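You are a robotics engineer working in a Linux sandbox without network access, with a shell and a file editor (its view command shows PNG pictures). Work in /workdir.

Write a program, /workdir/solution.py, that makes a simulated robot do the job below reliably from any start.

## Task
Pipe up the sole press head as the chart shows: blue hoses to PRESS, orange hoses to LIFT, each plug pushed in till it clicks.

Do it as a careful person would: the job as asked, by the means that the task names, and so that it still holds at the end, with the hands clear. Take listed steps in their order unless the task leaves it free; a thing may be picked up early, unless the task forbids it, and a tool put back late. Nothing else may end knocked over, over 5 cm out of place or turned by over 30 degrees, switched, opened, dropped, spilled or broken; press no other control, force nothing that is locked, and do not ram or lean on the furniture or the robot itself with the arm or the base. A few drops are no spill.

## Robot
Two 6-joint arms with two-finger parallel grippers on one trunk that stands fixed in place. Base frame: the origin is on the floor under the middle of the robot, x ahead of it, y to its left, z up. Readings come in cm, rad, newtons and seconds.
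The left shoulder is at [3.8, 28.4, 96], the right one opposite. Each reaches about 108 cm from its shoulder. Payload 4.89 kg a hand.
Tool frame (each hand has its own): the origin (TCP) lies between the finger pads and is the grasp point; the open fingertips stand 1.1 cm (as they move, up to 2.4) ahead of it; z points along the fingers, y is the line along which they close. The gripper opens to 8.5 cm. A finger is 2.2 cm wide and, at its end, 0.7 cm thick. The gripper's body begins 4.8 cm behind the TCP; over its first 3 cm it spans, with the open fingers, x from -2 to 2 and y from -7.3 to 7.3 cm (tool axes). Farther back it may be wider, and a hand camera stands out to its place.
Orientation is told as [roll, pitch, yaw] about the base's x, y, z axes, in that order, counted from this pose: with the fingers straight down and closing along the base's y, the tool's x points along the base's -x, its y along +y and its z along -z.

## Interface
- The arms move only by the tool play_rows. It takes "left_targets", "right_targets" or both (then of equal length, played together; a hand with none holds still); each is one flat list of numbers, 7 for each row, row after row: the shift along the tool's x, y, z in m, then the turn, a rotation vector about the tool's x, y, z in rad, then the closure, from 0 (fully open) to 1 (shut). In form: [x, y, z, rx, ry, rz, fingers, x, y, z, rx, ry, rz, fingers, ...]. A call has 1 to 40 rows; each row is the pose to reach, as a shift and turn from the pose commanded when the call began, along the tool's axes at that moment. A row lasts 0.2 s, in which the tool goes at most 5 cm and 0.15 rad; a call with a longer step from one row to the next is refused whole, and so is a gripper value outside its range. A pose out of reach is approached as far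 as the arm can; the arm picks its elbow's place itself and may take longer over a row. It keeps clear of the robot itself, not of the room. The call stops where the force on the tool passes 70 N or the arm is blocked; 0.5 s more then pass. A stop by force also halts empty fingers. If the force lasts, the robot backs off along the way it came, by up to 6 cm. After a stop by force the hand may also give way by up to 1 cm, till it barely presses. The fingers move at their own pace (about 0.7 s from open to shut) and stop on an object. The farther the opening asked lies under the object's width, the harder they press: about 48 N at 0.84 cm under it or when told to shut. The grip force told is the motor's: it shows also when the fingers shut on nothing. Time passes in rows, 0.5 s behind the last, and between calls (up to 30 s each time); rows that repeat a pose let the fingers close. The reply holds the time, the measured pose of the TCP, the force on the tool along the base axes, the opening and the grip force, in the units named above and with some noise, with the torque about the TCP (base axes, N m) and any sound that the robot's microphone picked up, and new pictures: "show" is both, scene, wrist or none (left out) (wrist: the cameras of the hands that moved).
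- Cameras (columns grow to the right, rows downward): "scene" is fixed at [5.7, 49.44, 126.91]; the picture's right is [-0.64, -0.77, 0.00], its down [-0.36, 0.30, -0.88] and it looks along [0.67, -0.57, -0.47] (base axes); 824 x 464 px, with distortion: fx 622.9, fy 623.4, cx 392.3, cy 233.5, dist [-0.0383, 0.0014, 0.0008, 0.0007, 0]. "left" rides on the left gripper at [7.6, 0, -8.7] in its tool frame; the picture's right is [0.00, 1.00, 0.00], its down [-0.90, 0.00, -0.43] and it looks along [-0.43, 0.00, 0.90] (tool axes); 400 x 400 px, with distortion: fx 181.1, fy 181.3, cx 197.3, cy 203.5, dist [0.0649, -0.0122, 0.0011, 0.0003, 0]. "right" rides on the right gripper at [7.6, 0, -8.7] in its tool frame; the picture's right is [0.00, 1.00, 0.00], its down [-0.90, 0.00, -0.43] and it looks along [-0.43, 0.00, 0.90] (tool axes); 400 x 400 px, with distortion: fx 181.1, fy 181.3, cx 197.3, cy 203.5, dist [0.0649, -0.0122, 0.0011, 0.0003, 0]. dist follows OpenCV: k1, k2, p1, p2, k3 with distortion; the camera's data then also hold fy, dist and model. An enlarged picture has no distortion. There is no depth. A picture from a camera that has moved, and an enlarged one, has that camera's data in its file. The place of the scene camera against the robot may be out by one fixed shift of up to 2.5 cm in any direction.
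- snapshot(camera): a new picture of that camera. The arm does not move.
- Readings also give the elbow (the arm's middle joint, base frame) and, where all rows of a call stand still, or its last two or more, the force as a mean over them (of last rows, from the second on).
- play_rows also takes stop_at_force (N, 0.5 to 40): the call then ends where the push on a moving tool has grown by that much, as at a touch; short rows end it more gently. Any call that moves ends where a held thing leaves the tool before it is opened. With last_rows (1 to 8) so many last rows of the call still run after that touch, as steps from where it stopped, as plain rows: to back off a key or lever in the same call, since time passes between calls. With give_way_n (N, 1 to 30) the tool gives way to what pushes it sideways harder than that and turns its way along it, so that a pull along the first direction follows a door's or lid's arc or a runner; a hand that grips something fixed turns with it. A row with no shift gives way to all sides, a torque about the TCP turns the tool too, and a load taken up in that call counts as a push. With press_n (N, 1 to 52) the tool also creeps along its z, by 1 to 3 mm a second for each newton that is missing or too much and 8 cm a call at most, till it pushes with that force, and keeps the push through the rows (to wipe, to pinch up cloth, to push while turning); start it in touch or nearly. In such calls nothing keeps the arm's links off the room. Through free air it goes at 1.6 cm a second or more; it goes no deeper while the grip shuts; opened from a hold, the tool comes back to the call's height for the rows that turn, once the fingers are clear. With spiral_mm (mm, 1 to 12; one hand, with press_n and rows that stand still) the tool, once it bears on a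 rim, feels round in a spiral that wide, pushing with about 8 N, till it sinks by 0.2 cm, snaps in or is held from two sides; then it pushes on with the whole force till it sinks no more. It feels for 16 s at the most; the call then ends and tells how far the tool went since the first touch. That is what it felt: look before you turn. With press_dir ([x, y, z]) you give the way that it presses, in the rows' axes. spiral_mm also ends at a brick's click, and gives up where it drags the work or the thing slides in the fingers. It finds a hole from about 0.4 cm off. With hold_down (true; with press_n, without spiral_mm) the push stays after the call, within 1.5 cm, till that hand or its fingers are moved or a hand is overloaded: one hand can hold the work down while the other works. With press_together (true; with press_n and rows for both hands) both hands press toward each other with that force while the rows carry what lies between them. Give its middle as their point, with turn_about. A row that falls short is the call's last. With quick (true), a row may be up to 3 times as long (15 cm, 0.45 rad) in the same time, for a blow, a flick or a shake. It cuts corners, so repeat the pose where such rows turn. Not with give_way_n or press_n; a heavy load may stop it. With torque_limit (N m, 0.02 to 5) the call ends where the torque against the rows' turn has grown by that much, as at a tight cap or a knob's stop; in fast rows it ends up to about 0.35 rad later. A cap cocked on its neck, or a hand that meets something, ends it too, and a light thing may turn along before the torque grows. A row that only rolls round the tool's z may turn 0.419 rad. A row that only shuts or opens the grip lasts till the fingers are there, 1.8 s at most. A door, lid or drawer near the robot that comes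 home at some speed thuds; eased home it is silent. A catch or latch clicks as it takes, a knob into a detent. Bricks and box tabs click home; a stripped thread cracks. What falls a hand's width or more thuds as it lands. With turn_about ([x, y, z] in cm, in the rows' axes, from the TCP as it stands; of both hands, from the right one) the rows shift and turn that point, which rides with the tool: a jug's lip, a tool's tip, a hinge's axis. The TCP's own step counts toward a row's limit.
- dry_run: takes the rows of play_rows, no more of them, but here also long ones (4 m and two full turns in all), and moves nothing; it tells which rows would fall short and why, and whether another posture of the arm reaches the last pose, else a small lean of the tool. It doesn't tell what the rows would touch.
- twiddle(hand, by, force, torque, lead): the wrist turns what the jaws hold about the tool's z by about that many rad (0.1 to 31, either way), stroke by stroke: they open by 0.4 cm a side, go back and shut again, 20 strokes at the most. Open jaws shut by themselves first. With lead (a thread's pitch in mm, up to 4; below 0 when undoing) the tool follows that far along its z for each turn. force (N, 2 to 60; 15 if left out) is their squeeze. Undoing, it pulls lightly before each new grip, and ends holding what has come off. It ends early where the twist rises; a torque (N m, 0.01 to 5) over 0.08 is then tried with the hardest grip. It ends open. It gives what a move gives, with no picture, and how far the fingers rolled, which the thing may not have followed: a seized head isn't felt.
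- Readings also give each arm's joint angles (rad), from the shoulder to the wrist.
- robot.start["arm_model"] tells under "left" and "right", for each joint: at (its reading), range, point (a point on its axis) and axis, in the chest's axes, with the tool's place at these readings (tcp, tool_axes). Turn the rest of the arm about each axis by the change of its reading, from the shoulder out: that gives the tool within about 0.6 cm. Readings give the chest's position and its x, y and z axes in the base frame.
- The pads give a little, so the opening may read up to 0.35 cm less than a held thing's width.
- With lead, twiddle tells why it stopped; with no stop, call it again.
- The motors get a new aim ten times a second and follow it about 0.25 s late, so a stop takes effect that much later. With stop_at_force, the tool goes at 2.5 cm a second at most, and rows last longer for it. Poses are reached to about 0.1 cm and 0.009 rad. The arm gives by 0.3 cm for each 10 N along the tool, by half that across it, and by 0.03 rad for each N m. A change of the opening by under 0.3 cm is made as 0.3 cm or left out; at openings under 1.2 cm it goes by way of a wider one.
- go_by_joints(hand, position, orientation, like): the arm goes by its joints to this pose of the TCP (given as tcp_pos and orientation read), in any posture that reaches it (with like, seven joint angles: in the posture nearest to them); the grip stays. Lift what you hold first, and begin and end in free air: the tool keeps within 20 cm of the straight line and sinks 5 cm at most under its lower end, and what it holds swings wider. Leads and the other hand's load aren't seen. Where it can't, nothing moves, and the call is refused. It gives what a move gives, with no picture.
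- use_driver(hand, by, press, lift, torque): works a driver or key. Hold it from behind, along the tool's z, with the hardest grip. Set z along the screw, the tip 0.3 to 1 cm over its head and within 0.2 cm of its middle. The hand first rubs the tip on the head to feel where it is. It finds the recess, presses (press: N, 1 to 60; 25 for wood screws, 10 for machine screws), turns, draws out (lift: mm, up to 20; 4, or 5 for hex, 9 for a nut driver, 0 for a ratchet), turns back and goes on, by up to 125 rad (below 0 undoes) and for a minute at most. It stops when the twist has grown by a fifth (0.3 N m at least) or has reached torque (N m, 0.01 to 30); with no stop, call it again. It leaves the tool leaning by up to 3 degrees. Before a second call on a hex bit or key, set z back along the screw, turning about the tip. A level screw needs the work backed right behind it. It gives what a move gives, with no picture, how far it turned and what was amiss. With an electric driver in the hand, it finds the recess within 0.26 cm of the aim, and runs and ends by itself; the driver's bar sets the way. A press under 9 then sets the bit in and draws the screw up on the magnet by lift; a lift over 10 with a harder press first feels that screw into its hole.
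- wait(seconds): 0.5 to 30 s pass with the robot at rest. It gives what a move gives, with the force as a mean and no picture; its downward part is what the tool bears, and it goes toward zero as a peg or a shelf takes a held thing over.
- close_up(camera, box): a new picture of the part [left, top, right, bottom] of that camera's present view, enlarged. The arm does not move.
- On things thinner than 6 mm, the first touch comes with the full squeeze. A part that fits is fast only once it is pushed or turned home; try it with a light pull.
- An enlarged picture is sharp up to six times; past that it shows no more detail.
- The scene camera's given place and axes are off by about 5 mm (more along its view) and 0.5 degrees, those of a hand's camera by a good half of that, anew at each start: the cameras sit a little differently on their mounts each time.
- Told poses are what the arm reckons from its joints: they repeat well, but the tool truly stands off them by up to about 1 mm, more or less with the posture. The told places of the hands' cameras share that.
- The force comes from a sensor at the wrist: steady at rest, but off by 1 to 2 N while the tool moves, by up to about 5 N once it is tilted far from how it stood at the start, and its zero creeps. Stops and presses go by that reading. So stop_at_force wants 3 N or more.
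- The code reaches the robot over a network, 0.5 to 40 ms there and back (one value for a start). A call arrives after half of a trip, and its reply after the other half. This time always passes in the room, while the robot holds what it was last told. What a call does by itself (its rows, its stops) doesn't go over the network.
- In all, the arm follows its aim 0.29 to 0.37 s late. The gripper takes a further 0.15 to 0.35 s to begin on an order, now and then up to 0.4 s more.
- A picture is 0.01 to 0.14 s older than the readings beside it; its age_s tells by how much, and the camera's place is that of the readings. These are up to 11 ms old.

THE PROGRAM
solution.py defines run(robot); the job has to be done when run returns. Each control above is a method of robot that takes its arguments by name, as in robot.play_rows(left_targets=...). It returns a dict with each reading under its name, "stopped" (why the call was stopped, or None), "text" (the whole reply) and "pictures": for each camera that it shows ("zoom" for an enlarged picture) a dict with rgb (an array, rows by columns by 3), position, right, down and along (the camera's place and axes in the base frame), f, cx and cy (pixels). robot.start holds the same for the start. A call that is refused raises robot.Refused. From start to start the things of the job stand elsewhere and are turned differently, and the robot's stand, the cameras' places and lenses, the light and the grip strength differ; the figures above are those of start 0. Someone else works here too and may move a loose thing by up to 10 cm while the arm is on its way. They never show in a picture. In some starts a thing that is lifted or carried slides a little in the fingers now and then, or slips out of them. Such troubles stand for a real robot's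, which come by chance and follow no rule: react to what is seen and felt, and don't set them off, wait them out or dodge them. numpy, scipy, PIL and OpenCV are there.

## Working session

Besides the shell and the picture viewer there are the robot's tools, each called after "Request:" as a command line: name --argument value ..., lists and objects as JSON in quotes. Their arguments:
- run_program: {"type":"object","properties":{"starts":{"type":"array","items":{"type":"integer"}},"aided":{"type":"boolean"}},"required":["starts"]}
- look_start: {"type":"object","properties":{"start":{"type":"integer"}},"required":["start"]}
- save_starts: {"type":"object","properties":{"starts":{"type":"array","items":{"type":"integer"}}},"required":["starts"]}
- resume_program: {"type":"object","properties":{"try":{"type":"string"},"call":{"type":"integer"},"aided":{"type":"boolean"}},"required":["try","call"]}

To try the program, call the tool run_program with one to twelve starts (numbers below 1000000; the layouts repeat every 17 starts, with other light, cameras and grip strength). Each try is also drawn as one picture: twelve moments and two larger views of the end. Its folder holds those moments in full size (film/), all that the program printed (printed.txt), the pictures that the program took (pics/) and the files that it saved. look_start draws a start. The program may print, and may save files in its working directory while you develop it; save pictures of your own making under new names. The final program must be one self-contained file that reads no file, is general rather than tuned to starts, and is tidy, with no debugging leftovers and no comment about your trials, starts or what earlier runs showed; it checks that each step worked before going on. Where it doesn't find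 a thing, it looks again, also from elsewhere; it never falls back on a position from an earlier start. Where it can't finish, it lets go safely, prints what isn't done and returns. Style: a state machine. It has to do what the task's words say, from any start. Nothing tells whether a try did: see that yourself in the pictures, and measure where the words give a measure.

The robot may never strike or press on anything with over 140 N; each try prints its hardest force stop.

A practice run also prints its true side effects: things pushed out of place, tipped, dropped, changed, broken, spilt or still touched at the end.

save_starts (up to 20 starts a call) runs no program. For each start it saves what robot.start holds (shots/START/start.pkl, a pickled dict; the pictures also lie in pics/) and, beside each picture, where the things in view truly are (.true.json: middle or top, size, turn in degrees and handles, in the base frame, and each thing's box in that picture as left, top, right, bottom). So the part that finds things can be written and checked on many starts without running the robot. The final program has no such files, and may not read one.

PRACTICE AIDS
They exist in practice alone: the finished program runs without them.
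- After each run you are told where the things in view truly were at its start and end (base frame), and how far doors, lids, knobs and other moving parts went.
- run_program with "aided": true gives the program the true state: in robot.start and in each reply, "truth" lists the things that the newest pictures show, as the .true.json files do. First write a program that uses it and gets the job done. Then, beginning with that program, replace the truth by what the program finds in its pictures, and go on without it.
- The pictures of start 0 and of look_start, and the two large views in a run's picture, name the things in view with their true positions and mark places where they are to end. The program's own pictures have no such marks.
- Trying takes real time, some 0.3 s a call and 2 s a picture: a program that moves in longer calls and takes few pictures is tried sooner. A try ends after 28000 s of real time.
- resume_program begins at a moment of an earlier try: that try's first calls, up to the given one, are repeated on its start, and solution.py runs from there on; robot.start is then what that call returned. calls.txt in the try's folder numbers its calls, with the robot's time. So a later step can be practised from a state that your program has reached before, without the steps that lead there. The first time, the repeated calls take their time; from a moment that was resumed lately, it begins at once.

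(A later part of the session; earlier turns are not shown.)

```bash
cd /workdir; cat src/a_core.py src/dbg.py src/b_hand.py src/c_robot.py
```

```text
"""Pipe up the sole press head: six hoses from the manifold to the cylinders, as the chart shows.

Each hose is lifted off the table and passed between the hands until each hand holds one plug
upright; then the plugs are pushed home one after the other.  Lengths are in cm, in the base frame.
"""
import itertools
import math

import cv2
import numpy as np
from scipy import ndimage
from scipy.optimize import least_squares
from scipy.spatial.transform import Rotation

UP = np.array([0.0, 0.0, 1.0])
SIDE = {'left': 1.0, 'right': -1.0}
TOOL_ZERO = np.diag([-1.0, 1.0, -1.0])


# ---------------------------------------------------------------- geometry

def unit(v):
    v = np.asarray(v, float)
    return v / np.linalg.norm(v)


def turn(vector):
    return Rotation.from_rotvec(vector).as_matrix()


def turn_vector(matrix):
    return Rotation.from_matrix(matrix).as_rotvec()


def angle(a, b):
    """Degrees between two directions."""
    return math.degrees(math.acos(np.clip(unit(a) @ unit(b), -1, 1)))


def level(degrees):
    """The level direction that lies so many degrees left of straight ahead."""
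    return np.array([math.cos(math.radians(degrees)), math.sin(math.radians(degrees)), 0.0])


def axes(z, x):
    """Axes (as columns) with z as given and x as near to the given x as can be."""
    z = unit(z)
    y = unit(np.cross(z, x))
    return np.column_stack([np.cross(y, z), y, z])


def leaning(heading, tilt):
    """Tool axes with the fingers tilted from straight down toward a heading, camera underneath."""
    s, c = math.sin(math.radians(tilt)), math.cos(math.radians(tilt))
    return axes(s * level(heading) - c * UP, -c * level(heading) - s * UP)


class Pose:
    """A place and its axes."""

    def __init__(self, p, R):
        self.p, self.R = np.array(p, float), np.array(R, float)

    def __matmul__(self, other):
        return Pose(self.world(other.p), self.R @ other.R)

    def inverse(self):
        return Pose(-self.R.T @ self.p, self.R.T)

    def world(self, points):
        return np.asarray(points, float) @ self.R.T + self.p

    def local(self, points):
        return (np.asarray(points, float) - self.p) @ self.R

    def shifted(self, by):
        return Pose(self.p + by, self.R)

    def toward(self, goal, part):
        return Pose(self.p + part * (goal.p - self.p), self.R @ turn(part * turn_vector(self.R.T @ goal.R)))


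def camera_pose(picture):
    R = np.column_stack([picture['right'], picture['down'], picture['along']])
    return Pose(picture['position'], Rotation.from_matrix(R).as_matrix())


class View:
    """An undistorted picture with its camera.

    `fix` corrects the camera's told place; `blockers` are balls (middle, radius) that stand in its view.
    """

    def __init__(self, picture, fix=None, blockers=()):
        self.blockers = blockers
        self.rgb = np.asarray(picture['rgb'], np.float32)
        self.f = picture['f']
        self.centre = np.array([picture['cx'], picture['cy']])
        self.told = camera_pose(picture)
        self.pose = self.told if fix is None else self.told @ fix

    def project(self, points, pose=None):
        q = (pose or self.pose).local(points)
        return self.centre + self.f * q[..., :2] / np.maximum(q[..., 2:], 0.1)

    def ray(self, pixel):
        return self.pose.R @ unit([*((np.asarray(pixel) - self.centre) / self.f), 1])

    def at_height(self, pixel, z):
        ray = self.ray(pixel)
        return self.pose.p + ray * (z - self.pose.p[2]) / ray[2]

    def scale(self, point):
        """Pixels to the cm at a point."""
        return self.f / self.pose.local(point)[2]

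    def shows(self, points, margin=2):
        uv = self.project(points)
        size = np.array(self.rgb.shape[1::-1])
        return np.all((uv > margin) & (uv < size - 1 - margin), -1) & (self.pose.local(points)[..., 2] > 1)

    def sample(self, points, image=None):
        """The picture's values at a two-dimensional array of points."""
        uv = self.project(points).astype(np.float32)
        return cv2.remap(self.rgb if image is None else image, uv[..., 0], uv[..., 1], cv2.INTER_LINEAR)


def crossing(rays):
    """The point nearest to some (origin, direction) rays, and by how much the worst one misses it."""
    across = [np.eye(3) - np.outer(d, d) for _, d in rays]
    point = np.linalg.lstsq(sum(across), sum(m @ o for m, (o, _) in zip(across, rays)), rcond=None)[0]
    return point, max(np.linalg.norm(m @ (point - o)) for m, (o, _) in zip(across, rays))


import pickle as _pk, time as _time, os as _os
class _Dbg:
    n = 0
    t0 = _time.time()
    def picture(self, body, hand, picture, tag):
        self.n += 1
        _os.makedirs('d', exist_ok=True)
        name = f'd/{self.n:03d}_{tag}_{hand.name[0]}'
        with open(name + '.pkl', 'wb') as f:
            _pk.dump(dict(picture=picture, hand=hand.name, fix=(hand.fix.p, hand.fix.R), pose=(hand.pose.p, hand.pose.R), mount=(hand.mount.p, hand.mount.R), width=hand.width,
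                          other=(body.other(hand).pose.p, body.other(hand).pose.R), t=body.reply.get('t'), truth=getattr(body, 'last_truth', None), plug=hand.plug and (hand.plug.p, hand.plug.R), colour=getattr(body, 'colour', None)), f)
        cv2.imwrite(name + '.jpg', picture['rgb'][..., ::-1])
    def scene(self, body, tag):
        self.n += 1
        _os.makedirs('d', exist_ok=True)
        r = body.robot.snapshot(camera='scene')
        cv2.imwrite(f'd/{self.n:03d}_{tag}_s.jpg', r['pictures']['scene']['rgb'][..., ::-1])
        return r.get('truth')
    def short(self, body, rows):
        self.log('  short:', body.reply['stopped'], [(h.name, h.pose.p, p[-1].p, h.force) for h, p in rows.items()])
    def log(self, *a):
        def f(x):
            if isinstance(x, np.ndarray): return '[' + ' '.join(f'{v:.2f}' for v in x.ravel()) + ']'
            if isinstance(x, (float, np.floating)): return f'{x:.2f}'
            if isinstance(x, (list, tuple)): return '(' + ' '.join(map(f, x)) + ')'
            return str(x)
        with open('log.txt', 'a') as o: o.write(f'{_time.time() - self.t0:4.0f} #{self.n} ' + ' '.join(map(f, a)) + '\n')
DBG = _Dbg()
DBG.limit = 6
DBG.heard = lambda r: r.get('heard') and DBG.log('  heard', r['heard'], 't', r.get('t'))
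DBG.extra = lambda r: [l for l in r['text'].split('\n') if not l.startswith(('t:', 'left_', 'right_', 'chest', 'left joints', 'right joints'))] + [k for k in r if not k.startswith(('left', 'right', 'chest')) and k not in ('t', 'text', 'stopped', 'pictures')]

import io as _io, base64 as _b64, zlib as _zl
class _Counter:
    def __init__(self, robot, n): self._r, self.n, self.start, self.Refused = robot, n, robot.start, robot.Refused
    def __getattr__(self, k):
        f = getattr(self._r, k)
        def call(**kw):
            r = f(**kw); self.n += 1
            return r
        return call
def _save(job, state):
    class P(_pk.Pickler):
        def persistent_id(self, o):
            if o is job.robot: return 'robot'
            if isinstance(o, type) and globals().get(o.__name__) is o and o.__module__ == Pose.__module__: return o.__name__
    _os.makedirs('d', exist_ok=True)
    reply = job.reply; job.reply = {k: v for k, v in reply.items() if k != 'pictures'}
    with open(f'd/state_{job.robot.n:04d}_{state.__name__}.pkl', 'wb') as f: P(f).dump((job, state.__name__, job.robot.n))
    job.reply = reply
    DBG.log('==', state.__name__, 'call', job.robot.n, 't', job.reply.get('t'))
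def _begin(robot):
    if not _RESUME:
        job = Job(_Counter(robot, 0))
        return job, job.survey
    c = _Counter(robot, 0)
    class U(_pk.Unpickler):
        def persistent_load(self, k): return c if k == 'robot' else globals()[k]
    job, name, c.n = U(_io.BytesIO(_zl.decompress(_b64.b64decode(_RESUME)))).load()
    return job, getattr(job, _STATE or name)
DBG.save, DBG.begin = _save, _begin
_RESUME = ''
_STATE = ''
def _truth(body, near, within=4):
    r = body.robot.snapshot(camera=near[0].name)
    t = r.get('truth') or []
    t = t.get('things', []) if isinstance(t, dict) else t
    return [{k: v for k, v in x.items() if k not in ('box', 'name')} for x in t if 'plug' in x['name'] and np.linalg.norm(np.array(x['centre']) - near[1]) < within]
DBG.truth = _truth

def _gauge(body, hand, plug):
    def f(q):
        return (q.p[::2], float(np.degrees(turn_vector(q.R))[1]))
    true = None
    t = getattr(body, 'last_truth', None)
    if t:
        G = hand.pose @ GRIP
        for x in t:
            if 'plug' in x['name'] and np.linalg.norm(np.array(x['centre']) - G.p) < 3:
                true = (G.local(x['centre']) - [0, 0, 0.7], x['tilt'], angle(G.R[:, 2], -UP))
    DBG.log('  gauge', hand.name, hand.width, plug and f(GRIP.inverse() @ plug), 'raw', DBG.raw and f(DBG.raw), 'true', true)
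    DBG.raw = None
DBG.gauge = _gauge
DBG.raw = None
def _keep(body, reply):
    t = reply.get('truth')
    body.last_truth = t.get('things', []) if isinstance(t, dict) else t
    if reply.get('heard'): DBG.log('  heard in close_up', reply['heard'])
DBG.keep = _keep

# ---------------------------------------------------------------- arms

class Arm:
    """Closed-form kinematics of one arm with its elbow up, from the robot's own arm model."""

    def __init__(self, model, chest):
        point = np.array(model['point']) + chest
        axis = np.array(model['axis'])
        self.base = point[0]
        self.mirror = -np.sign(point[0][1])
        self.upper = np.linalg.norm(np.cross(point[3] - point[1], axis[1]))
        self.fore = np.linalg.norm(np.cross(point[4] - point[3], axis[1]))
        self.offset = abs((point[5] - point[0]) @ axis[1])
        self.link = abs((point[6] - point[5]) @ axis[5])
        self.hand = abs((np.array(model['tcp']) + chest - point[5]) @ axis[6])
        self.range = np.array(model['range'])

    def solve(self, pose):
        """(joint angles, reach to spare, places of elbow and wrist joints), or None out of reach."""
        z = pose.R[:, 2]
        wrist3 = pose.p - self.hand * z
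        d = wrist3 - self.base
        bearing = math.atan2(d[1], d[0]) - self.mirror * math.asin(self.offset / max(math.hypot(*d[:2]), self.offset))
        out = np.array([math.cos(bearing), math.sin(bearing), 0])
        aside = np.array([-out[1], out[0], 0])
        link = unit(np.cross(z, aside))
        wrist2 = wrist3 - self.link * link
        a, b = (wrist2 - self.base) @ out, wrist2[2] - self.base[2]
        spare = self.upper + self.fore - math.hypot(a, b)
        if spare <= 0:
            return None
        elbow = math.acos(max(-1, (a * a + b * b - self.upper ** 2 - self.fore ** 2) / (2 * self.upper * self.fore)))
        lift = math.atan2(a, b) - math.atan2(self.fore * math.sin(elbow), self.upper + self.fore * math.cos(elbow))
        q = [self.mirror * bearing, lift, 0, elbow,
             lift + elbow + math.pi / 2 - math.atan2(link @ out, link[2]),
             math.acos(self.mirror * z @ aside),
             self.mirror * math.atan2(pose.R[:, 1] @ link, -pose.R[:, 0] @ link)]
        joints = [self.base + self.upper * (math.sin(lift) * out + math.cos(lift) * UP),
                  wrist2 - self.mirror * self.offset * aside, wrist2, wrist3]
        return np.array(q), spare, np.array(joints)

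    def reaches(self, pose, spare=1.0):
        """Whether the pose is in easy reach, clear of joint limits and of the straight wrist."""
        found = self.solve(pose)
        if found is None:
            return False
        q = found[0]
        inside = (q > self.range[:, 0] + 0.1) & (q < self.range[:, 1] - 0.1)
        return found[1] >= spare and inside[[0, 1, 3, 4, 6]].all() and math.sin(q[5]) > 0.35


class Hand:
    """What is known of one hand: where it was sent, its opening, its camera and what it holds.

    `head` is the press head's pose as this arm tells it.  `flipped` says that a held hose leaves the
    fingers on the camera's side.  `plug` is the pose of a plug in the tool frame, while the hand holds
    one well enough to plug it in.
    """

    def __init__(self, name, start):
        self.name, self.side = name, SIDE[name]
        self.arm = Arm(start['arm_model'][name], np.array(start['chest position']))
        self.read(start)
        self.aim = self.pose
        self.opening = self.width
        self.lens = {k: v for k, v in start['pictures'][name].items() if k != 'rgb'}
        self.size = start['pictures'][name]['rgb'].shape[1::-1]
        self.mount = self.pose.inverse() @ camera_pose(self.lens)
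        self.fix = Pose(np.zeros(3), np.eye(3))
        self.head = None
        self.holds = False
        self.flipped = False
        self.plug = None

    def read(self, reply):
        R = Rotation.from_euler('xyz', reply[self.name + '_orientation']).as_matrix() @ TOOL_ZERO
        self.pose = Pose(reply[self.name + '_tcp_pos'], R)
        self.width = reply[self.name + '_gripper_width']
        self.force = np.array(reply.get(self.name + '_mean force', reply[self.name + '_wrist_force']))

    def holding(self, place, heading):
        """The tool pose that holds the plug upright with its middle at a place."""
        return Pose(place, axes(-UP, -level(heading))) @ (self.plug or GRIP).inverse()

    def eye_at(self, eye, R):
        """The tool pose with these axes that puts the camera at a place."""
        return Pose(np.asarray(eye) - R @ self.mount.p, R)

    def way_to(self, goal, start=None):
        """Poses that lead to a goal without rolling the wrist past its stop."""
        start = start or self.aim
        middle = start.toward(goal, 0.5)
        solved = [self.arm.solve(pose) for pose in (start, middle, goal)]
        if any(found is None for found in solved):
            return [goal]
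        first, half, last = (found[0][6] for found in solved)
        if abs(last - first) < 2.6:
            return [goal]
        return [Pose(middle.p, middle.R @ turn([0, 0, self.arm.mirror * ((first + last) / 2 - half)])), goal]



class Trouble(Exception):
    """A step did not work out."""


class Body:
    """The robot's controls, in terms of poses and views."""

    def __init__(self, robot):
        self.robot = robot
        self.hands = [Hand(name, robot.start) for name in SIDE]
        self.left, self.right = self.hands
        self.reply = robot.start
        self.sounds = []

    def other(self, hand):
        return self.right if hand is self.left else self.left

    def note(self, reply):
        """Take in a reply; a hose that has slipped in a hand is trouble."""
        self.reply = reply
        self.sounds.append(str(reply.get('heard', '')))
        DBG.heard(reply)
        slipped = False
        for hand in self.hands:
            hand.read(reply)
            if (hand.holds and hand.width < 0.25) or (hand.plug and hand.width < 1.2):
                hand.holds, hand.plug, slipped = hand.width >= 0.25, None, True
        if slipped:
            for hand in self.hands:
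                hand.aim = hand.pose
            raise Trouble('the hose slipped')

    def heard(self, sound, since):
        return any(sound in text for text in self.sounds[since:])

    def play(self, rows, loaded=False, **options):
        """Play {hand: [poses]}; true if the call ran to its end.

        Without options, and unless the hand is `loaded`, falling short is trouble.
        """
        targets = {}
        for hand, poses in rows.items():
            flat = []
            for pose in poses:
                step = hand.aim.inverse() @ pose
                flat += [*step.p / 100, *turn_vector(step.R), 1 - hand.opening / 8.5]
            targets[hand.name + '_targets'] = [float(v) for v in flat]
        self.note(self.robot.play_rows(**targets, **options))
        stopped = self.reply['stopped']
        short = {hand: np.linalg.norm(hand.pose.p - poses[-1].p) for hand, poses in rows.items()}
        for hand, poses in rows.items():
            hand.aim = poses[-1] if not stopped and (loaded or short[hand] < 0.15) else hand.pose
        if not options and (stopped or (not loaded and max(short.values()) > 1.5)):
            DBG.short(self, rows)
            self.wait(1.0)
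            raise Trouble('an arm was stopped on its way')
        return not stopped

    def move(self, ways, step=3.5, **options):
        """Move hands together; ways is {hand: pose or list of poses}, in straight legs."""
        ways = {hand: [hand.aim] + (way if isinstance(way, list) else [way]) for hand, way in ways.items()}
        rows = {hand: [] for hand in ways}
        for leg in range(1, max(map(len, ways.values()))):
            ends = {hand: (way[min(leg, len(way)) - 1], way[min(leg, len(way) - 1)]) for hand, way in ways.items()}
            count = max(max(math.ceil(np.linalg.norm(b.p - a.p) / step),
                            math.ceil(np.linalg.norm(turn_vector(a.R.T @ b.R)) / 0.13), 1) for a, b in ends.values())
            for hand, (a, b) in ends.items():
                rows[hand] += [a.toward(b, (i + 1) / count) for i in range(count)]
        total = len(next(iter(rows.values())))
        return all(self.play({hand: poses[i:i + 30] for hand, poses in rows.items()}, **options)
                   for i in range(0, total, 30))

    def go(self, goals, **options):
        """Move hands to {hand: pose}, however far their wrists have to roll."""
        return self.move({hand: hand.way_to(goal) for hand, goal in goals.items()}, **options)

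    def fingers(self, hand, opening):
        if opening > 0:
            hand.holds, hand.plug = False, None
        hand.opening = opening
        self.play({hand: [hand.aim]}, loaded=True)

    def wait(self, seconds):
        self.note(self.robot.wait(seconds=seconds))

    def look(self, hand, points, margin=1.0, tag='v'):
        """An enlarged view from a hand's camera that takes in these points and a margin around them."""
        lens = hand.lens
        q = (hand.pose @ hand.mount @ hand.fix).local(np.atleast_2d(points))
        depth = np.maximum(q[:, 2:], 3)
        xy = np.clip(np.vstack([(q[:, :2] - margin) / depth, (q[:, :2] + margin) / depth]), -1.3, 1.3)
        r2 = np.sum(xy ** 2, 1, keepdims=True)
        k1, k2 = lens.get('dist', (0, 0))[:2]
        uv = xy * (1 + k1 * r2 + k2 * r2 ** 2) * lens['f'] + [lens['cx'], lens['cy']]
        size = np.array(hand.size)
        side = np.clip(np.ptp(uv, axis=0).max(), size.min() / 6, size.min() - 2)
        corner = np.clip((uv.min(0) + uv.max(0) - side) / 2, 0, size - side)
        box = [int(v) for v in (*corner, *(corner + side))]
        reply = self.robot.close_up(camera=hand.name, box=box)
        picture = reply['pictures']['zoom']
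        DBG.keep(self, reply)
        DBG.picture(self, hand, picture, tag)
        fingers = [(hand.pose.world(ball[:3]), ball[3]) for ball in hand_balls(hand.width) if ball[2] > -8]
        return View(picture, hand.fix, fingers)
```

```bash
cd /workdir; cat src/d_rig.py src/e_see.py src/g_world.py
```

```text
# ---------------------------------------------------------------- seeing the press head

# Mouths of the sockets in the head's own frame: its origin is the middle of the row of manifold
# mouths, x runs toward the cylinders and y toward port 1.
SOCKETS = {port: (0.0, 15.4 - 4.4 * port, 0.0) for port in range(1, 7)}
SOCKETS.update({(letter, use): (x, y, 1.6) for letter, y in zip('ABC', (12.0, 0.0, -12.0))
                for use, x in (('PRESS', 9.0), ('LIFT', 17.5))})
MOUTHS = np.array(list(SOCKETS.values()))
MOUTH_OVER_BENCH = 6.1
COLOUR_OF = {'PRESS': 'blue', 'LIFT': 'orange'}
USE_OF = {colour: use for use, colour in COLOUR_OF.items()}


def flat_grid(middle, half, pitch):
    """Level grid of points around a middle; rows run along x and columns along y."""
    half = np.broadcast_to(half, 2)
    xs, ys = (np.arange(-round(h / pitch), round(h / pitch) + 1) * pitch for h in half)
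    return np.stack([*np.meshgrid(xs, ys, indexing='ij'), np.zeros((len(xs), len(ys)))], -1) + middle


def roundness(image, radius, rings):
    """For each pixel, the share of the variation in a disc around it that depends on the radius alone."""
    n = int(radius)
    r = np.hypot(*np.mgrid[-n:n + 1, -n:n + 1])
    kernels = [np.clip(1 - abs(r * rings / radius - i), 0, 1) * np.clip(radius - r, 0, 1) for i in range(rings + 1)]
    disc = sum(kernels)
    image = image - image.mean((0, 1))

    def mean(values, kernel):
        return cv2.filter2D(values, -1, (kernel / kernel.sum()).astype(np.float32))

    level_of_disc = mean(image, disc) ** 2
    between = sum(mean(image, k) ** 2 * (k.sum() / disc.sum()) for k in kernels) - level_of_disc
    total = mean(image ** 2, disc) - level_of_disc
    return between.sum(-1) / (total.sum(-1) + 60)


def find_mouth(view, guess, within=0.6):
    """The pixel at the centre of the socket mouth near a guessed place, or None."""
    pitch, radius = 0.03, 0.75
    grid = flat_grid(guess, within + radius + 2 * pitch, pitch)
    if not view.shows(flat_grid(guess, 1.0, 1.0)).all():
        return None
    edge = round(radius / pitch) + 1
    score = roundness(view.sample(grid), radius / pitch, 12)[edge:-edge, edge:-edge]
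    i, j = np.unravel_index(score.argmax(), score.shape)
    if score[i, j] < 0.5 or not (0 < i < len(score) - 1 and 0 < j < len(score) - 1):
        return None
    offset = [(a - c) / (2 * (a - 2 * b + c)) for a, b, c in (score[i - 1:i + 2, j], score[i, j - 1:j + 2])]
    return view.project(grid[i + edge, j + edge] + pitch * np.array([*offset, 0]))


def is_bare(view, mouth):
    """Whether a view shows the open mouth of a socket."""
    return find_mouth(view, mouth, 0.25) is not None


def find_head(view, heights):
    """The pose of the press head, from the pattern of round mouths in a view from above, or None."""
    pitch = 0.1
    plane = np.mean(heights)
    grid = flat_grid(view.at_height((np.array(view.rgb.shape[1::-1]) - 1) / 2, plane), 32, pitch)
    score = roundness(view.sample(grid), 0.75 / pitch, 5) * view.shows(grid)
    peaks = np.argwhere((score == ndimage.maximum_filter(score, 15)) & (score > 0.3))
    peaks = sorted(map(tuple, peaks), key=lambda ij: -score[ij])[:40]
    if len(peaks) < 8:
        return None
    pixels = view.project(np.array([grid[ij] for ij in peaks]))
    best, best_count = None, 7.0
    for z in heights:
        spots = np.array([view.at_height(pixel, z + MOUTHS[-1, 2]) for pixel in pixels])
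        for a, b in itertools.permutations(spots, 2):
            if abs(np.linalg.norm(a - b) - 12) > 0.4 or angle(a - b, [0, 1, 0]) > 45:
                continue
            R = axes(UP, np.cross(a - b, UP))
            for mouth in itertools.product('AB', COLOUR_OF):
                head = Pose(a - R @ SOCKETS[mouth], R)
                miss = np.linalg.norm(view.project(head.world(MOUTHS))[:, None] - pixels, axis=2).min(1)
                count = np.clip(1 - (miss / view.scale(a) / 0.9) ** 2, 0, 1).sum()
                if count > best_count:
                    best, best_count = head, count
    return best


def adjust(head, sightings):
    """Fit the head's pose and one camera's mount to its sightings (view, points of the head, pixels)."""
    def unpack(x):
        return Pose(head.p + x[:3], turn(x[3] * UP) @ head.R), Pose(x[4:7], turn(x[7:]))

    def misses(x):
        pose, fix = unpack(x)
        seen = [(view.project(pose.world(points), view.told @ fix) - pixels).ravel() / view.f / 0.0015
                for view, points, pixels in sightings]
        return np.concatenate(seen + [x[4:7] / 0.25, x[7:] / 0.005])

    fit = least_squares(misses, np.zeros(10), loss='soft_l1', x_scale='jac')
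    return (*unpack(fit.x), 0.0015 * np.median(abs(fit.fun[:-6])))


# ---------------------------------------------------------------- seeing colours and the chart

def tint(rgb, colour):
    """How much of a hose colour each pixel has, in grey levels."""
    r, g, b = np.moveaxis(rgb, -1, 0)
    return np.minimum(r - g, 1.5 * (g - b)) if colour == 'orange' else b - np.maximum(r, g)


def purity(rgb, colour):
    """The tint as a share of the brightness: about 0.4 on a hose and under 0.15 on the bench."""
    return tint(rgb, colour) / (rgb.max(-1) + 15)


def colour_mask(rgb, colour, least=0.22):
    return (purity(cv2.GaussianBlur(rgb, (0, 0), 0.7), colour) > least).astype(np.uint8)


def disc(diameter):
    size = max(3, int(diameter) | 1)
    return cv2.getStructuringElement(cv2.MORPH_ELLIPSE, (size, size))


def blobs(mask, least=4):
    """The pixels (column, row) of each connected part of a mask."""
    count, labels, stats, _ = cv2.connectedComponentsWithStats(mask)
    found = []
    for i in range(1, count):
        x, y, w, h, area = stats[i]
        if area >= least:
            found.append(np.argwhere(labels[y:y + h, x:x + w] == i)[:, ::-1] + np.array([x, y], float))
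    return found


def long_axis(points):
    """The direction in which points spread most, and their spreads from least to most."""
    values, vectors = np.linalg.eigh(np.cov(points.T))
    return vectors[:, -1], np.sqrt(np.maximum(values, 1e-9))


def find_tiles(view):
    """Pixels and colours of the chart's column of six numbered tiles, top one first, or None."""
    spots = []
    for colour in COLOUR_OF.values():
        mask = cv2.morphologyEx(colour_mask(view.rgb, colour), cv2.MORPH_CLOSE, disc(3))
        for blob in blobs(mask, 40):
            hull = cv2.convexHull(blob.astype(np.float32))
            moments = cv2.moments(hull)
            spread = long_axis(blob)[1]
            if moments['m00'] > 50 and spread[1] < 2 * spread[0]:
                spots.append((np.array([moments['m10'], moments['m01']]) / moments['m00'], moments['m00'], colour))
    best, best_size = None, 0
    for first, second in itertools.permutations(spots, 2):
        column, step = [first, second], second[0] - first[0]
        if not 1.0 < np.linalg.norm(step) / math.sqrt(first[1]) < 1.8:
            continue
        while len(column) < 6:
            near = min(spots, key=lambda spot: np.linalg.norm(spot[0] - column[-1][0] - step))
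            if np.linalg.norm(near[0] - column[-1][0] - step) > 0.2 * np.linalg.norm(step):
                break
            step = near[0] - column[-1][0]
            column.append(near)
        sizes = [spot[1] for spot in column]
        falls = view.ray(first[0])[2] - view.ray(column[-1][0])[2] > 0.1
        if len(column) == 6 and falls and max(sizes) < 2.2 * min(sizes) and sum(sizes) > best_size:
            best, best_size = column, sum(sizes)
    return best and [(pixel, colour) for pixel, _, colour in best]


def locate_chart(sightings):
    """From two (view, tiles): the chart's pose (at the top tile; x right, y down) and the tiles' pitch."""
    found = [crossing([(view.pose.p, view.ray(tiles[i][0])) for view, tiles in sightings]) for i in range(6)]
    if max(miss for _, miss in found) > 0.6:
        return None
    step, top = np.polyfit(range(6), [point for point, _ in found], 1)
    right = unit(np.cross(UP, step))
    return Pose(top, np.column_stack([right, unit(step), np.cross(right, unit(step))])), np.linalg.norm(step)


def read_letter(view, chart, pitch, row):
    """The letter beside a tile, told by its holes: none in a C, one in an A and two in a B."""
    across, down = np.meshgrid(np.arange(0.35, 1.5, 0.01), np.arange(-0.45, 0.45, 0.01) + row)
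    grey = view.sample(chart.world(np.stack([across, down, 0 * down], -1) * pitch)).max(-1)
    grey = cv2.GaussianBlur(grey, (0, 0), 1.0)
    ink = (grey < (np.percentile(grey, 3) + np.percentile(grey, 70)) / 2).astype(np.uint8)
    letters = [blob for blob in blobs(ink, 150) if blob[:, 0].min() > 0 and 25 < np.ptp(blob[:, 1]) < 65]
    if not letters:
        return None
    blob = min(letters, key=lambda b: b[:, 0].min()).astype(int)
    letter = np.zeros_like(ink)
    letter[blob[:, 1], blob[:, 0]] = 1
    holes = blobs((ndimage.binary_fill_holes(letter) & (letter == 0)).astype(np.uint8), 8)
    return {0: 'C', 1: 'A', 2: 'B'}.get(len(holes))


# ---------------------------------------------------------------- keeping clear

# Boxes (low corner, high corner) in the head's frame: the plate, the manifold and the cylinders.
HEAD_BOXES = [((-4.9, -17.2, -6.1), (28.7, 17.2, -5.0)), ((-3.7, -14.2, -6.1), (4.6, 14.2, 0.0))] + [
    ((6.0, y - 2.4, -6.1), (27.5, y + 2.4, 1.6)) for y in (-12, 0, 12)]
# The card around its top tile, in tile pitches, with the prop behind it.
CHART_BOX = ((-6.1, -1.9, 0.0), (4.2, 6.0, 2.0))


def hand_balls(opening):
    """Balls (x, y, z, radius) in the tool frame that cover a hand, its camera and its wrist."""
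    w = opening / 2
    balls = [(x, s * (w + 0.35), z, 0.55) for s in (-1, 1) for x in (-0.6, 0.6) for z in (1.8, 0.8, -0.3)]
    balls += [ball for s in (-1, 1) for ball in ((0, s * (w + 1.2), -2.2, 1.5), (0, s * (w + 2.2), -4.5, 2.0),
                                                 (0, s * 4, -7.5, 2.6))]
    balls += [(0, 0, -7, 2.5), (0, 0, -10, 4), (0, 0, -14, 4.2), (0, 0, -19, 4.5), (0, 0, -24, 6),
              (8.3, 0, -10, 2.7), (5, 0, -12.5, 2), (-5.2, 0, -12.5, 2.8)]
    return np.array(balls, float)


def box_distance(points, box):
    low, high = np.array(box)
    beyond = np.maximum(low - points, points - high)
    return np.linalg.norm(np.maximum(beyond, 0), axis=-1) + np.minimum(beyond.max(-1), 0)


def behind_box(eye, points, box):
    """Which points a box hides from an eye, or holds; all in the box's frame."""
    with np.errstate(divide='ignore', invalid='ignore'):
        low, high = ((np.array(corner) - eye) / (points - eye) for corner in box)
    enter, leave = np.minimum(low, high).max(-1), np.maximum(low, high).min(-1)
    return (enter < leave) & (enter < 1) & (leave > 0)


class World:
    """The fixed things: the press head, the bench under it and the chart."""

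    def __init__(self, head):
        self.head = head
        self.bench = head.p[2] - MOUTH_OVER_BENCH
        self.solids = [(head, box) for box in HEAD_BOXES]

    def add_chart(self, chart, pitch):
        self.solids.append((chart, np.array(CHART_BOX) * pitch))

    def at(self, x, y, height):
        """A place given along the head's axes and over the bench."""
        return self.head.world([x, y, height - MOUTH_OVER_BENCH])

    def over_head(self, point):
        return bool(box_distance(self.head.local(point) * [1, 1, 0] - 5.5 * UP, HEAD_BOXES[0]) < 2)

    def hidden(self, view, points):
        """Which points a hand's camera can't see, for its own fingers or for the fixed things."""
        rays = points - view.pose.p
        rays /= np.linalg.norm(rays, axis=-1, keepdims=True)
        hidden = np.zeros(points.shape[:-1], bool)
        for middle, radius in view.blockers:
            way = middle - view.pose.p
            hidden |= rays @ way > math.sqrt(way @ way - radius ** 2)
        for pose, box in self.solids:
            hidden |= behind_box(pose.local(view.pose.p), pose.local(points), np.array(box) + [[-0.3], [0.3]])
        return hidden

    def clearance(self, pose, opening):
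        """The gap between a hand and the fixed things; the fingers may come down on the bench."""
        balls = hand_balls(opening)
        points, radius = pose.world(balls[:, :3]), balls[:, 3]
        gaps = [box_distance(solid.local(points), box) - radius for solid, box in self.solids]
        return min(np.min(gaps), np.min((points[:, 2] - radius - self.bench)[radius > 1]))
```

```bash
cd /workdir; cat src/f_plug.py; cat dev/build.sh dev/ld.py dev/mont.py
```

```text
# ---------------------------------------------------------------- seeing hoses and plugs

# A plug's pose is the middle of its hexagonal body, with z toward the tip of its stem.
HALF_BODY, PLUG_RADIUS, STEM, TUBE = 1.3, 0.808, 1.4, 0.6
PLUG_CORNERS = np.array([[PLUG_RADIUS * math.cos(k * math.pi / 3), PLUG_RADIUS * math.sin(k * math.pi / 3), z]
                         for z in (-HALF_BODY, HALF_BODY) for k in range(6)])
TIP = np.array([0, 0, HALF_BODY + STEM])


def plug_blobs(view, colour, near):
    """Patches of a hose colour that are as thick and as large as a plug near a place: (pixel, direction)."""
    scale = view.scale(near)
    mask = cv2.morphologyEx(colour_mask(view.rgb, colour), cv2.MORPH_OPEN, disc(0.85 * scale))
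    return [(blob.mean(0), long_axis(blob)[0]) for blob in blobs(mask, 1.5 * scale ** 2) if len(blob) < 12 * scale ** 2]


def outline_edges(view, colour, plug, reach):
    """Where the picture has the edge of the colour near the plug's outline.

    Gives the corner numbers at both ends of each sampled side, the pixels found, and the share found.
    """
    corners = view.project(plug.world(PLUG_CORNERS))
    hull = cv2.convexHull(corners.astype(np.float32), returnPoints=False).ravel()
    scale = view.scale(plug.p)
    sides, starts, normals = [], [], []
    for a, b in zip(hull, np.roll(hull, -1)):
        along = corners[b] - corners[a]
        count = round(np.linalg.norm(along) / scale / 0.15)
        for k in range(count):
            normal = unit([along[1], -along[0]])
            sides.append((a, b))
            starts.append(corners[a] + along * (k + 0.5) / count)
            normals.append(normal * np.sign(normal @ (corners[a] - corners.mean(0))))
    sides, starts, normals = np.array(sides), np.array(starts), np.array(normals)
    pitch, width = 0.02, 6
    offsets = np.arange(-round(reach / pitch) - 2 * width, round(reach / pitch) + 2 * width + 1) * pitch * scale
    uv = (starts[:, None] + normals[:, None] * offsets[:, None]).astype(np.float32)
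    rgb = cv2.remap(view.rgb, uv[..., 0], uv[..., 1], cv2.INTER_LINEAR)
    fall = -ndimage.gaussian_filter1d(tint(rgb, colour), width / 2, axis=1, order=1)
    pure = ndimage.uniform_filter1d(purity(rgb, colour), width, axis=1)
    inside, outside = pure[:, width // 2:-7 * width // 2], pure[:, 7 * width // 2:-width // 2]
    fall = fall[:, 2 * width:-2 * width] * ((inside > 0.2) & (outside < 0.6 * inside))
    best = fall.argmax(1)
    good = (fall.max(1) > 0.8) & (best > 0) & (best < fall.shape[1] - 1)
    pixels = starts + normals * offsets[best + 2 * width, None]
    return sides[good], pixels[good], len(good)


def fit_plug(views, colour, guess):
    """Fit the plug's outline to several views; gives its pose and the worst view's share of matched outline."""
    plug = guess
    for reach in (0.6, 0.4, 0.2, 0.12):
        edges = [outline_edges(view, colour, plug, reach) for view in views]
        if min(len(pixels) for _, pixels, _ in edges) < 8:
            return plug, 0.0
        start = plug

        def posed(x):
            return Pose(start.p + x[:3], start.R @ turn(x[3:]))

        def misses(x):
            found = []
            for view, (sides, pixels, _) in zip(views, edges):
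                corners = view.project(posed(x).world(PLUG_CORNERS))
                along, off = corners[sides[:, 1]] - corners[sides[:, 0]], pixels - corners[sides[:, 0]]
                found.append((along[:, 0] * off[:, 1] - along[:, 1] * off[:, 0])
                             / np.linalg.norm(along, axis=1) / view.scale(start.p))
            return found

        x = least_squares(lambda x: np.concatenate(misses(x) + [0.05 * x]), np.zeros(6),
                          loss='cauchy', f_scale=reach / 3, max_nfev=15).x
        plug = posed(x)
    return plug, min(np.sum(abs(miss) < 0.08) / total for miss, (_, _, total) in zip(misses(x), edges))


def find_plugs(views, colour, near, within):
    """The plugs around a place that two views agree on, with stems downward: (pose, share of outline matched)."""
    found = []
    for pair in itertools.product(*(plug_blobs(view, colour, near) for view in views[:2])):
        middle, miss = crossing([(view.pose.p, view.ray(pixel)) for view, (pixel, _) in zip(views, pair)])
        if miss > 0.4 or np.linalg.norm(middle - near) > within:
            continue
        planes = [np.cross(view.ray(pixel), view.ray(pixel + way)) for view, (pixel, way) in zip(views, pair)]
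        axis = unit(np.cross(*planes))
        fits = [fit_plug(views, colour, Pose(middle, axes(z, [1, 0.1, 0]))) for z in (-np.sign(axis[2]) * axis, -UP)]
        plug, match = max(fits, key=lambda fit: fit[1])
        if match > 0.45:
            found.append((plug, match))
    return found


def grip_frame(degrees=35.0):
    """Where a well-taken plug sits in the tool frame: slanted from the fingers toward the camera's side."""
    a = math.radians(degrees)
    along, across = np.array([math.sin(a), 0, math.cos(a)]), np.array([math.cos(a), 0, -math.sin(a)])
    return Pose(FINGER_CORNER - 0.9 * along - 0.2 * across, axes(along, across))


FINGER_CORNER = np.array([1.1, 0, 2.35])
GRIP = grip_frame()


def coloured_run(rgb, colour, index):
    """The ends, to a part of a step, of the coloured stretch of a row of pixels around an index, or None."""
    runs = ndimage.label(purity(rgb, colour) > 0.15)[0]
    run = np.flatnonzero(runs == runs[index])
    if not runs[index] or run[0] < 10 or run[-1] > len(rgb) - 11:
        return None
    rise = ndimage.gaussian_filter1d(tint(rgb, colour), 1.5, order=1)
    ends = []
    for near, sign in ((run[0], 1), (run[-1], -1)):
        k = near - 6 + (sign * rise[near - 6:near + 7]).argmax()
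        weights = np.maximum(sign * rise[k - 3:k + 4], 1e-6)
        ends.append(np.average(np.arange(k - 3, k + 4), weights=weights))
    return ends


def gauge_plug(view, colour, tool, opening, before):
    """Where a held plug sits in the tool frame, from the length and width that the hand's camera sees, or None.

    It is taken to have moved along its axis only, unless the view says otherwise.
    """
    pitch, rows, columns = 0.015, np.arange(-240, 241), np.arange(-90, 91)

    def strip(row, column):
        return (tool @ GRIP).world(np.stack(np.broadcast_arrays(0.7, pitch * column, -pitch * row), -1))

    rgb = view.sample(strip(rows[:, None], columns))
    middle = rgb[:, abs(columns) < 10].mean(1)
    runs = [coloured_run(middle, colour, index) for index in range(160, 321, 40)]
    runs = [run for run in runs if run and 1.7 < pitch * (run[1] - run[0]) < 3.6]
    if not runs:
        return None
    front, rear = runs[0]
    ends = view.project(strip(rows[0] + np.array([front, rear]), 0))
    sides = [(row, coloured_run(rgb[row - 3:row + 4].mean(0), colour, -columns[0]))
             for row in range(int(front) + 32, int(front) + 51, 6)]
    sides = np.array([view.project(strip(rows[row], columns[0] + np.array(run))) for row, run in sides if run])
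    if len(sides) < 2:
        return None
    roll = math.acos(np.clip(opening / 2 / PLUG_RADIUS, math.cos(math.pi / 6), 1))
    corners = PLUG_CORNERS @ turn([0, 0, math.pi / 2 + roll]).T
    face = PLUG_RADIUS * math.cos(math.pi / 6) / math.cos(roll)

    def posed(x):
        return before @ Pose([x[0], 0, x[1]], turn([0, x[2], 0]))

    def misses(x, trust):
        plug = tool @ posed(x)
        length = view.project(plug.world([[face, 0, HALF_BODY], [face - 0.08, 0, -HALF_BODY]]))[:, 1] - ends[:, 1]
        a, b = view.project(plug.world(corners)).reshape(2, 6, 2)
        edges = a[:, 0] + (sides[:, :1, 1] - a[:, 1]) * (b - a)[:, 0] / (b - a)[:, 1]
        width = np.median(np.ptp(edges, axis=1) - np.ptp(sides[..., 0], axis=1))
        seen = np.array([*length, width]) / view.scale(plug.p) / [0.005, 0.05, 0.02]
        return np.concatenate([seen, trust * x[::2] / [0.08, 0.04]])

    DBG.raw = (GRIP.inverse() @ posed(least_squares(misses, np.zeros(3), args=(0.01,)).x))
    for trust in (1.0, 0.1):
        fit = least_squares(misses, np.zeros(3), args=(trust,))
        if fit.cost < 3:
            return posed(fit.x)
    return None


class Spot:
    """A place on a lying hose where it could be taken.

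    `way` runs along the hose toward its longer part, which is `length` long from here.
    """

    def __init__(self, colour, place, way, thick, length, covered):
        self.colour, self.place, self.way = colour, place, way
        self.thick, self.length, self.covered = thick, length, covered


def walk_along(mask, start):
    """Steps from a pixel to every pixel of a mask, along the mask (-1 where it doesn't lead)."""
    steps = np.full(mask.shape, -1)
    front = np.zeros_like(mask)
    front[start] = 1
    shapes = (disc(3), np.ones((3, 3), np.uint8))
    for count in itertools.count():
        if not front.any():
            return steps
        steps[front > 0] = count
        front = cv2.dilate(front, shapes[count % 2]) & mask & (steps < 0)


class Bench:
    """A view laid flat on the bench top, with the hoses that lie there."""

    PITCH = 0.1

    def __init__(self, view, middle, half, hidden):
        self.grid = flat_grid(middle + 0.45 * UP, half, self.PITCH)
        self.top = middle[2]
        self.rgb = view.sample(self.grid)
        self.seen = view.shows(self.grid) & ~hidden(view, self.grid)
        self.masks = {colour: colour_mask(self.rgb, colour) & self.seen for colour in COLOUR_OF.values()}
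        self.taken = sum(self.masks.values()) > 0

    def place(self, pixel):
        return self.grid[0, 0] + self.PITCH * np.array([pixel[1], pixel[0], 0])

    def spots(self, colour):
        """Places to take the hoses of a colour."""
        cm = 1 / self.PITCH
        mask = self.masks[colour]
        thick = cv2.morphologyEx(mask, cv2.MORPH_OPEN, disc(1.1 * cm))
        plugs = [blob for blob in blobs(thick, 2.6 * cm * cm) if len(blob) < 8 * cm * cm]
        bodies = np.zeros_like(mask)
        for blob in plugs:
            bodies[tuple(blob.astype(int).T[::-1])] = 1
        found = []
        for tube in blobs(mask & ~cv2.dilate(bodies, disc(0.7 * cm)), 0.6 * cm * cm):
            ends = []
            for blob in plugs:
                off = tube - blob.mean(0)
                distance = np.linalg.norm(off, axis=1)
                stub = off[distance < distance.min() + 0.8 * cm].mean(0)
                if distance.min() < 2.9 * cm and abs(unit(stub) @ long_axis(blob)[0]) > 0.88:
                    ends.append((blob.mean(0), unit(stub), tube[distance.argmin()]))
            if ends:
                found += self.spots_on(colour, tube, ends)
        return found

    def spots_on(self, colour, tube, ends):
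        """Places to take one stretch of tube, or the plugs at its ends (middle, way to the tube, its start)."""
        cm = 1 / self.PITCH
        corner = tube.min(0)
        index = tuple((tube - corner).astype(int).T[::-1])
        mask = np.zeros(np.ptp(tube, axis=0).astype(int)[::-1] + 1, np.uint8)
        mask[index] = 1
        along = walk_along(mask, tuple((ends[0][2] - corner).astype(int)[::-1]))[index] / cm
        whole = len(ends) == 2 and 24 < along.max() < 40
        length = along.max() if whole else 32.0
        found = [Spot(colour, self.place(middle) + 0.25 * UP, np.array([way[1], way[0], 0]), True, length + 2, not whole)
                 for middle, way, _ in ends]
        for s in np.arange(2.5, along.max() - 2, 1.5):
            before, here, after = (tube[abs(along - s - d) < 0.4] for d in (-1, 0, 1))
            if len(here) < 0.9 * cm * cm and long_axis(here)[1][1] < 0.4 * cm:
                way = unit(after.mean(0) - before.mean(0)) * (1 if s < length / 2 else -1)
                found.append(Spot(colour, self.place(here.mean(0)) - 0.15 * UP, np.array([way[1], way[0], 0]),
                                  False, max(s, length - s), not whole))
        return found

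    def has(self, spot):
        """Whether a spot's colour is still at its place, or that place is hidden."""
        i, j = np.round((spot.place - self.grid[0, 0])[:2] / self.PITCH).astype(int)
        return bool((self.masks[spot.colour] | ~self.seen)[i - 2:i + 3, j - 2:j + 3].any())

    def room(self, spot):
        """How far to both sides of a spot the bench is bare for the fingers, from its middle."""
        aside = np.cross(UP, spot.way)
        own = 1.2 if spot.thick else 0.75
        for distance in np.arange(own, 3.5, 0.1):
            points = spot.place + np.array([s * distance * aside + t * spot.way
                                            for s in (-1, 1) for t in np.arange(-1.3, 1.31, 0.1)])
            i, j = np.round((points - self.grid[0, 0])[:, :2] / self.PITCH).astype(int).T
            inside = (i >= 0) & (j >= 0) & (i < self.taken.shape[0]) & (j < self.taken.shape[1])
            if not inside.all() or self.taken[i, j].any():
                return distance
        return 3.5

#!/bin/bash
# build.sh [run call [state]]
cd /workdir/src; cat a_core.py dbg.py [b-z]_*.py > ../solution.py
if [ -n "$1" ]; then python3 - "$@" <<'P'
import sys,glob,base64,zlib
f=sorted(glob.glob(f'/workdir/runs/{sys.argv[1]}/d/state_{int(sys.argv[2]):04d}_*.pkl'))[-1]; print(f)
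s=open('/workdir/solution.py').read()
s=s.replace("_RESUME = ''","_RESUME = %r"%base64.b64encode(zlib.compress(open(f,'rb').read())).decode())
if len(sys.argv)>3: s=s.replace("_STATE = ''","_STATE = %r"%sys.argv[3])
open('/workdir/solution.py','w').write(s)
P
fi
python3 -m py_compile ../solution.py; rm -rf ../__pycache__
import glob, pickle, sys, time, os
sys.path.insert(0,'/workdir/dev')
src=''.join(open(f).read() for f in sorted(glob.glob('/workdir/src/[a-z]_*.py')))
HANDS=('left','right')
class DBG:
    raw=None
    @staticmethod
    def log(*a): pass
exec(compile(src,'src','exec'))
np.set_printoptions(precision=2,suppress=True,linewidth=200)
def LD(pat, fix=True):
    out=[]
    for f in sorted(glob.glob('/workdir/runs/'+pat+'.pkl')):
        d=pickle.load(open(f,'rb')); v=View(d['picture'],Pose(*d['fix']) if fix else None); v.blockers=[(Pose(*d['pose']).world(b[:3]),b[3]) for b in hand_balls(d['width']) if b[2]>-8]; v.d=d; v.name=os.path.basename(f)[:-4]; v.hand=d['hand']; out.append(v)
    return out
def show(ims,cols,name='m',sc=1):
    ims=[np.clip(i,0,255).astype(np.uint8) for i in ims]; ims=[np.dstack([i]*3) if i.ndim==2 else i for i in ims]
    H=max(i.shape[0] for i in ims);W=max(i.shape[1] for i in ims)
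    ims=[cv2.copyMakeBorder(i,0,H-i.shape[0],0,W-i.shape[1],0) for i in ims]
    while len(ims)%cols: ims.append(ims[0]*0)
    m=np.vstack([np.hstack(ims[i:i+cols]) for i in range(0,len(ims),cols)])
    if sc!=1: m=cv2.resize(m,None,fx=sc,fy=sc,interpolation=cv2.INTER_AREA if sc<1 else cv2.INTER_CUBIC)
    cv2.imwrite(f'/workdir/view/{name}.png',m[...,::-1])
def draw(v,plug,im=None,col=(0,255,0)):
    im=np.ascontiguousarray(np.clip(v.rgb,0,255).astype(np.uint8)) if im is None else im
    c=v.project(plug.world(PLUG_CORNERS)); h=cv2.convexHull((c*16).astype(np.int32))
    cv2.polylines(im,[h],True,col,1,cv2.LINE_AA,4)
    t=v.project(plug.world(TIP)); cv2.circle(im,tuple((t*16).astype(int)),32,col,1,cv2.LINE_AA,4)
    return im
import sys, cv2, numpy as np
# usage: mont.py out cols scale files...
out,cols,sc=sys.argv[1],int(sys.argv[2]),float(sys.argv[3])
ims=[]
import os
for f in sys.argv[4:]:
    im=cv2.imread(f)
    if im is None: continue
    im=cv2.resize(im,None,fx=sc,fy=sc,interpolation=cv2.INTER_CUBIC if sc>1 else cv2.INTER_AREA)
    cv2.putText(im,os.path.basename(f)[:-4],(3,14),0,.5,(0,255,0),1); ims.append(im)
H=max(i.shape[0] for i in ims);W=max(i.shape[1] for i in ims)
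ims=[cv2.copyMakeBorder(i,0,H-i.shape[0],0,W-i.shape[1],0) for i in ims]
while len(ims)%cols: ims.append(ims[0]*0)
cv2.imwrite('/workdir/view/'+out+'.png',np.vstack([np.hstack(ims[i:i+cols]) for i in range(0,len(ims),cols)]))
```

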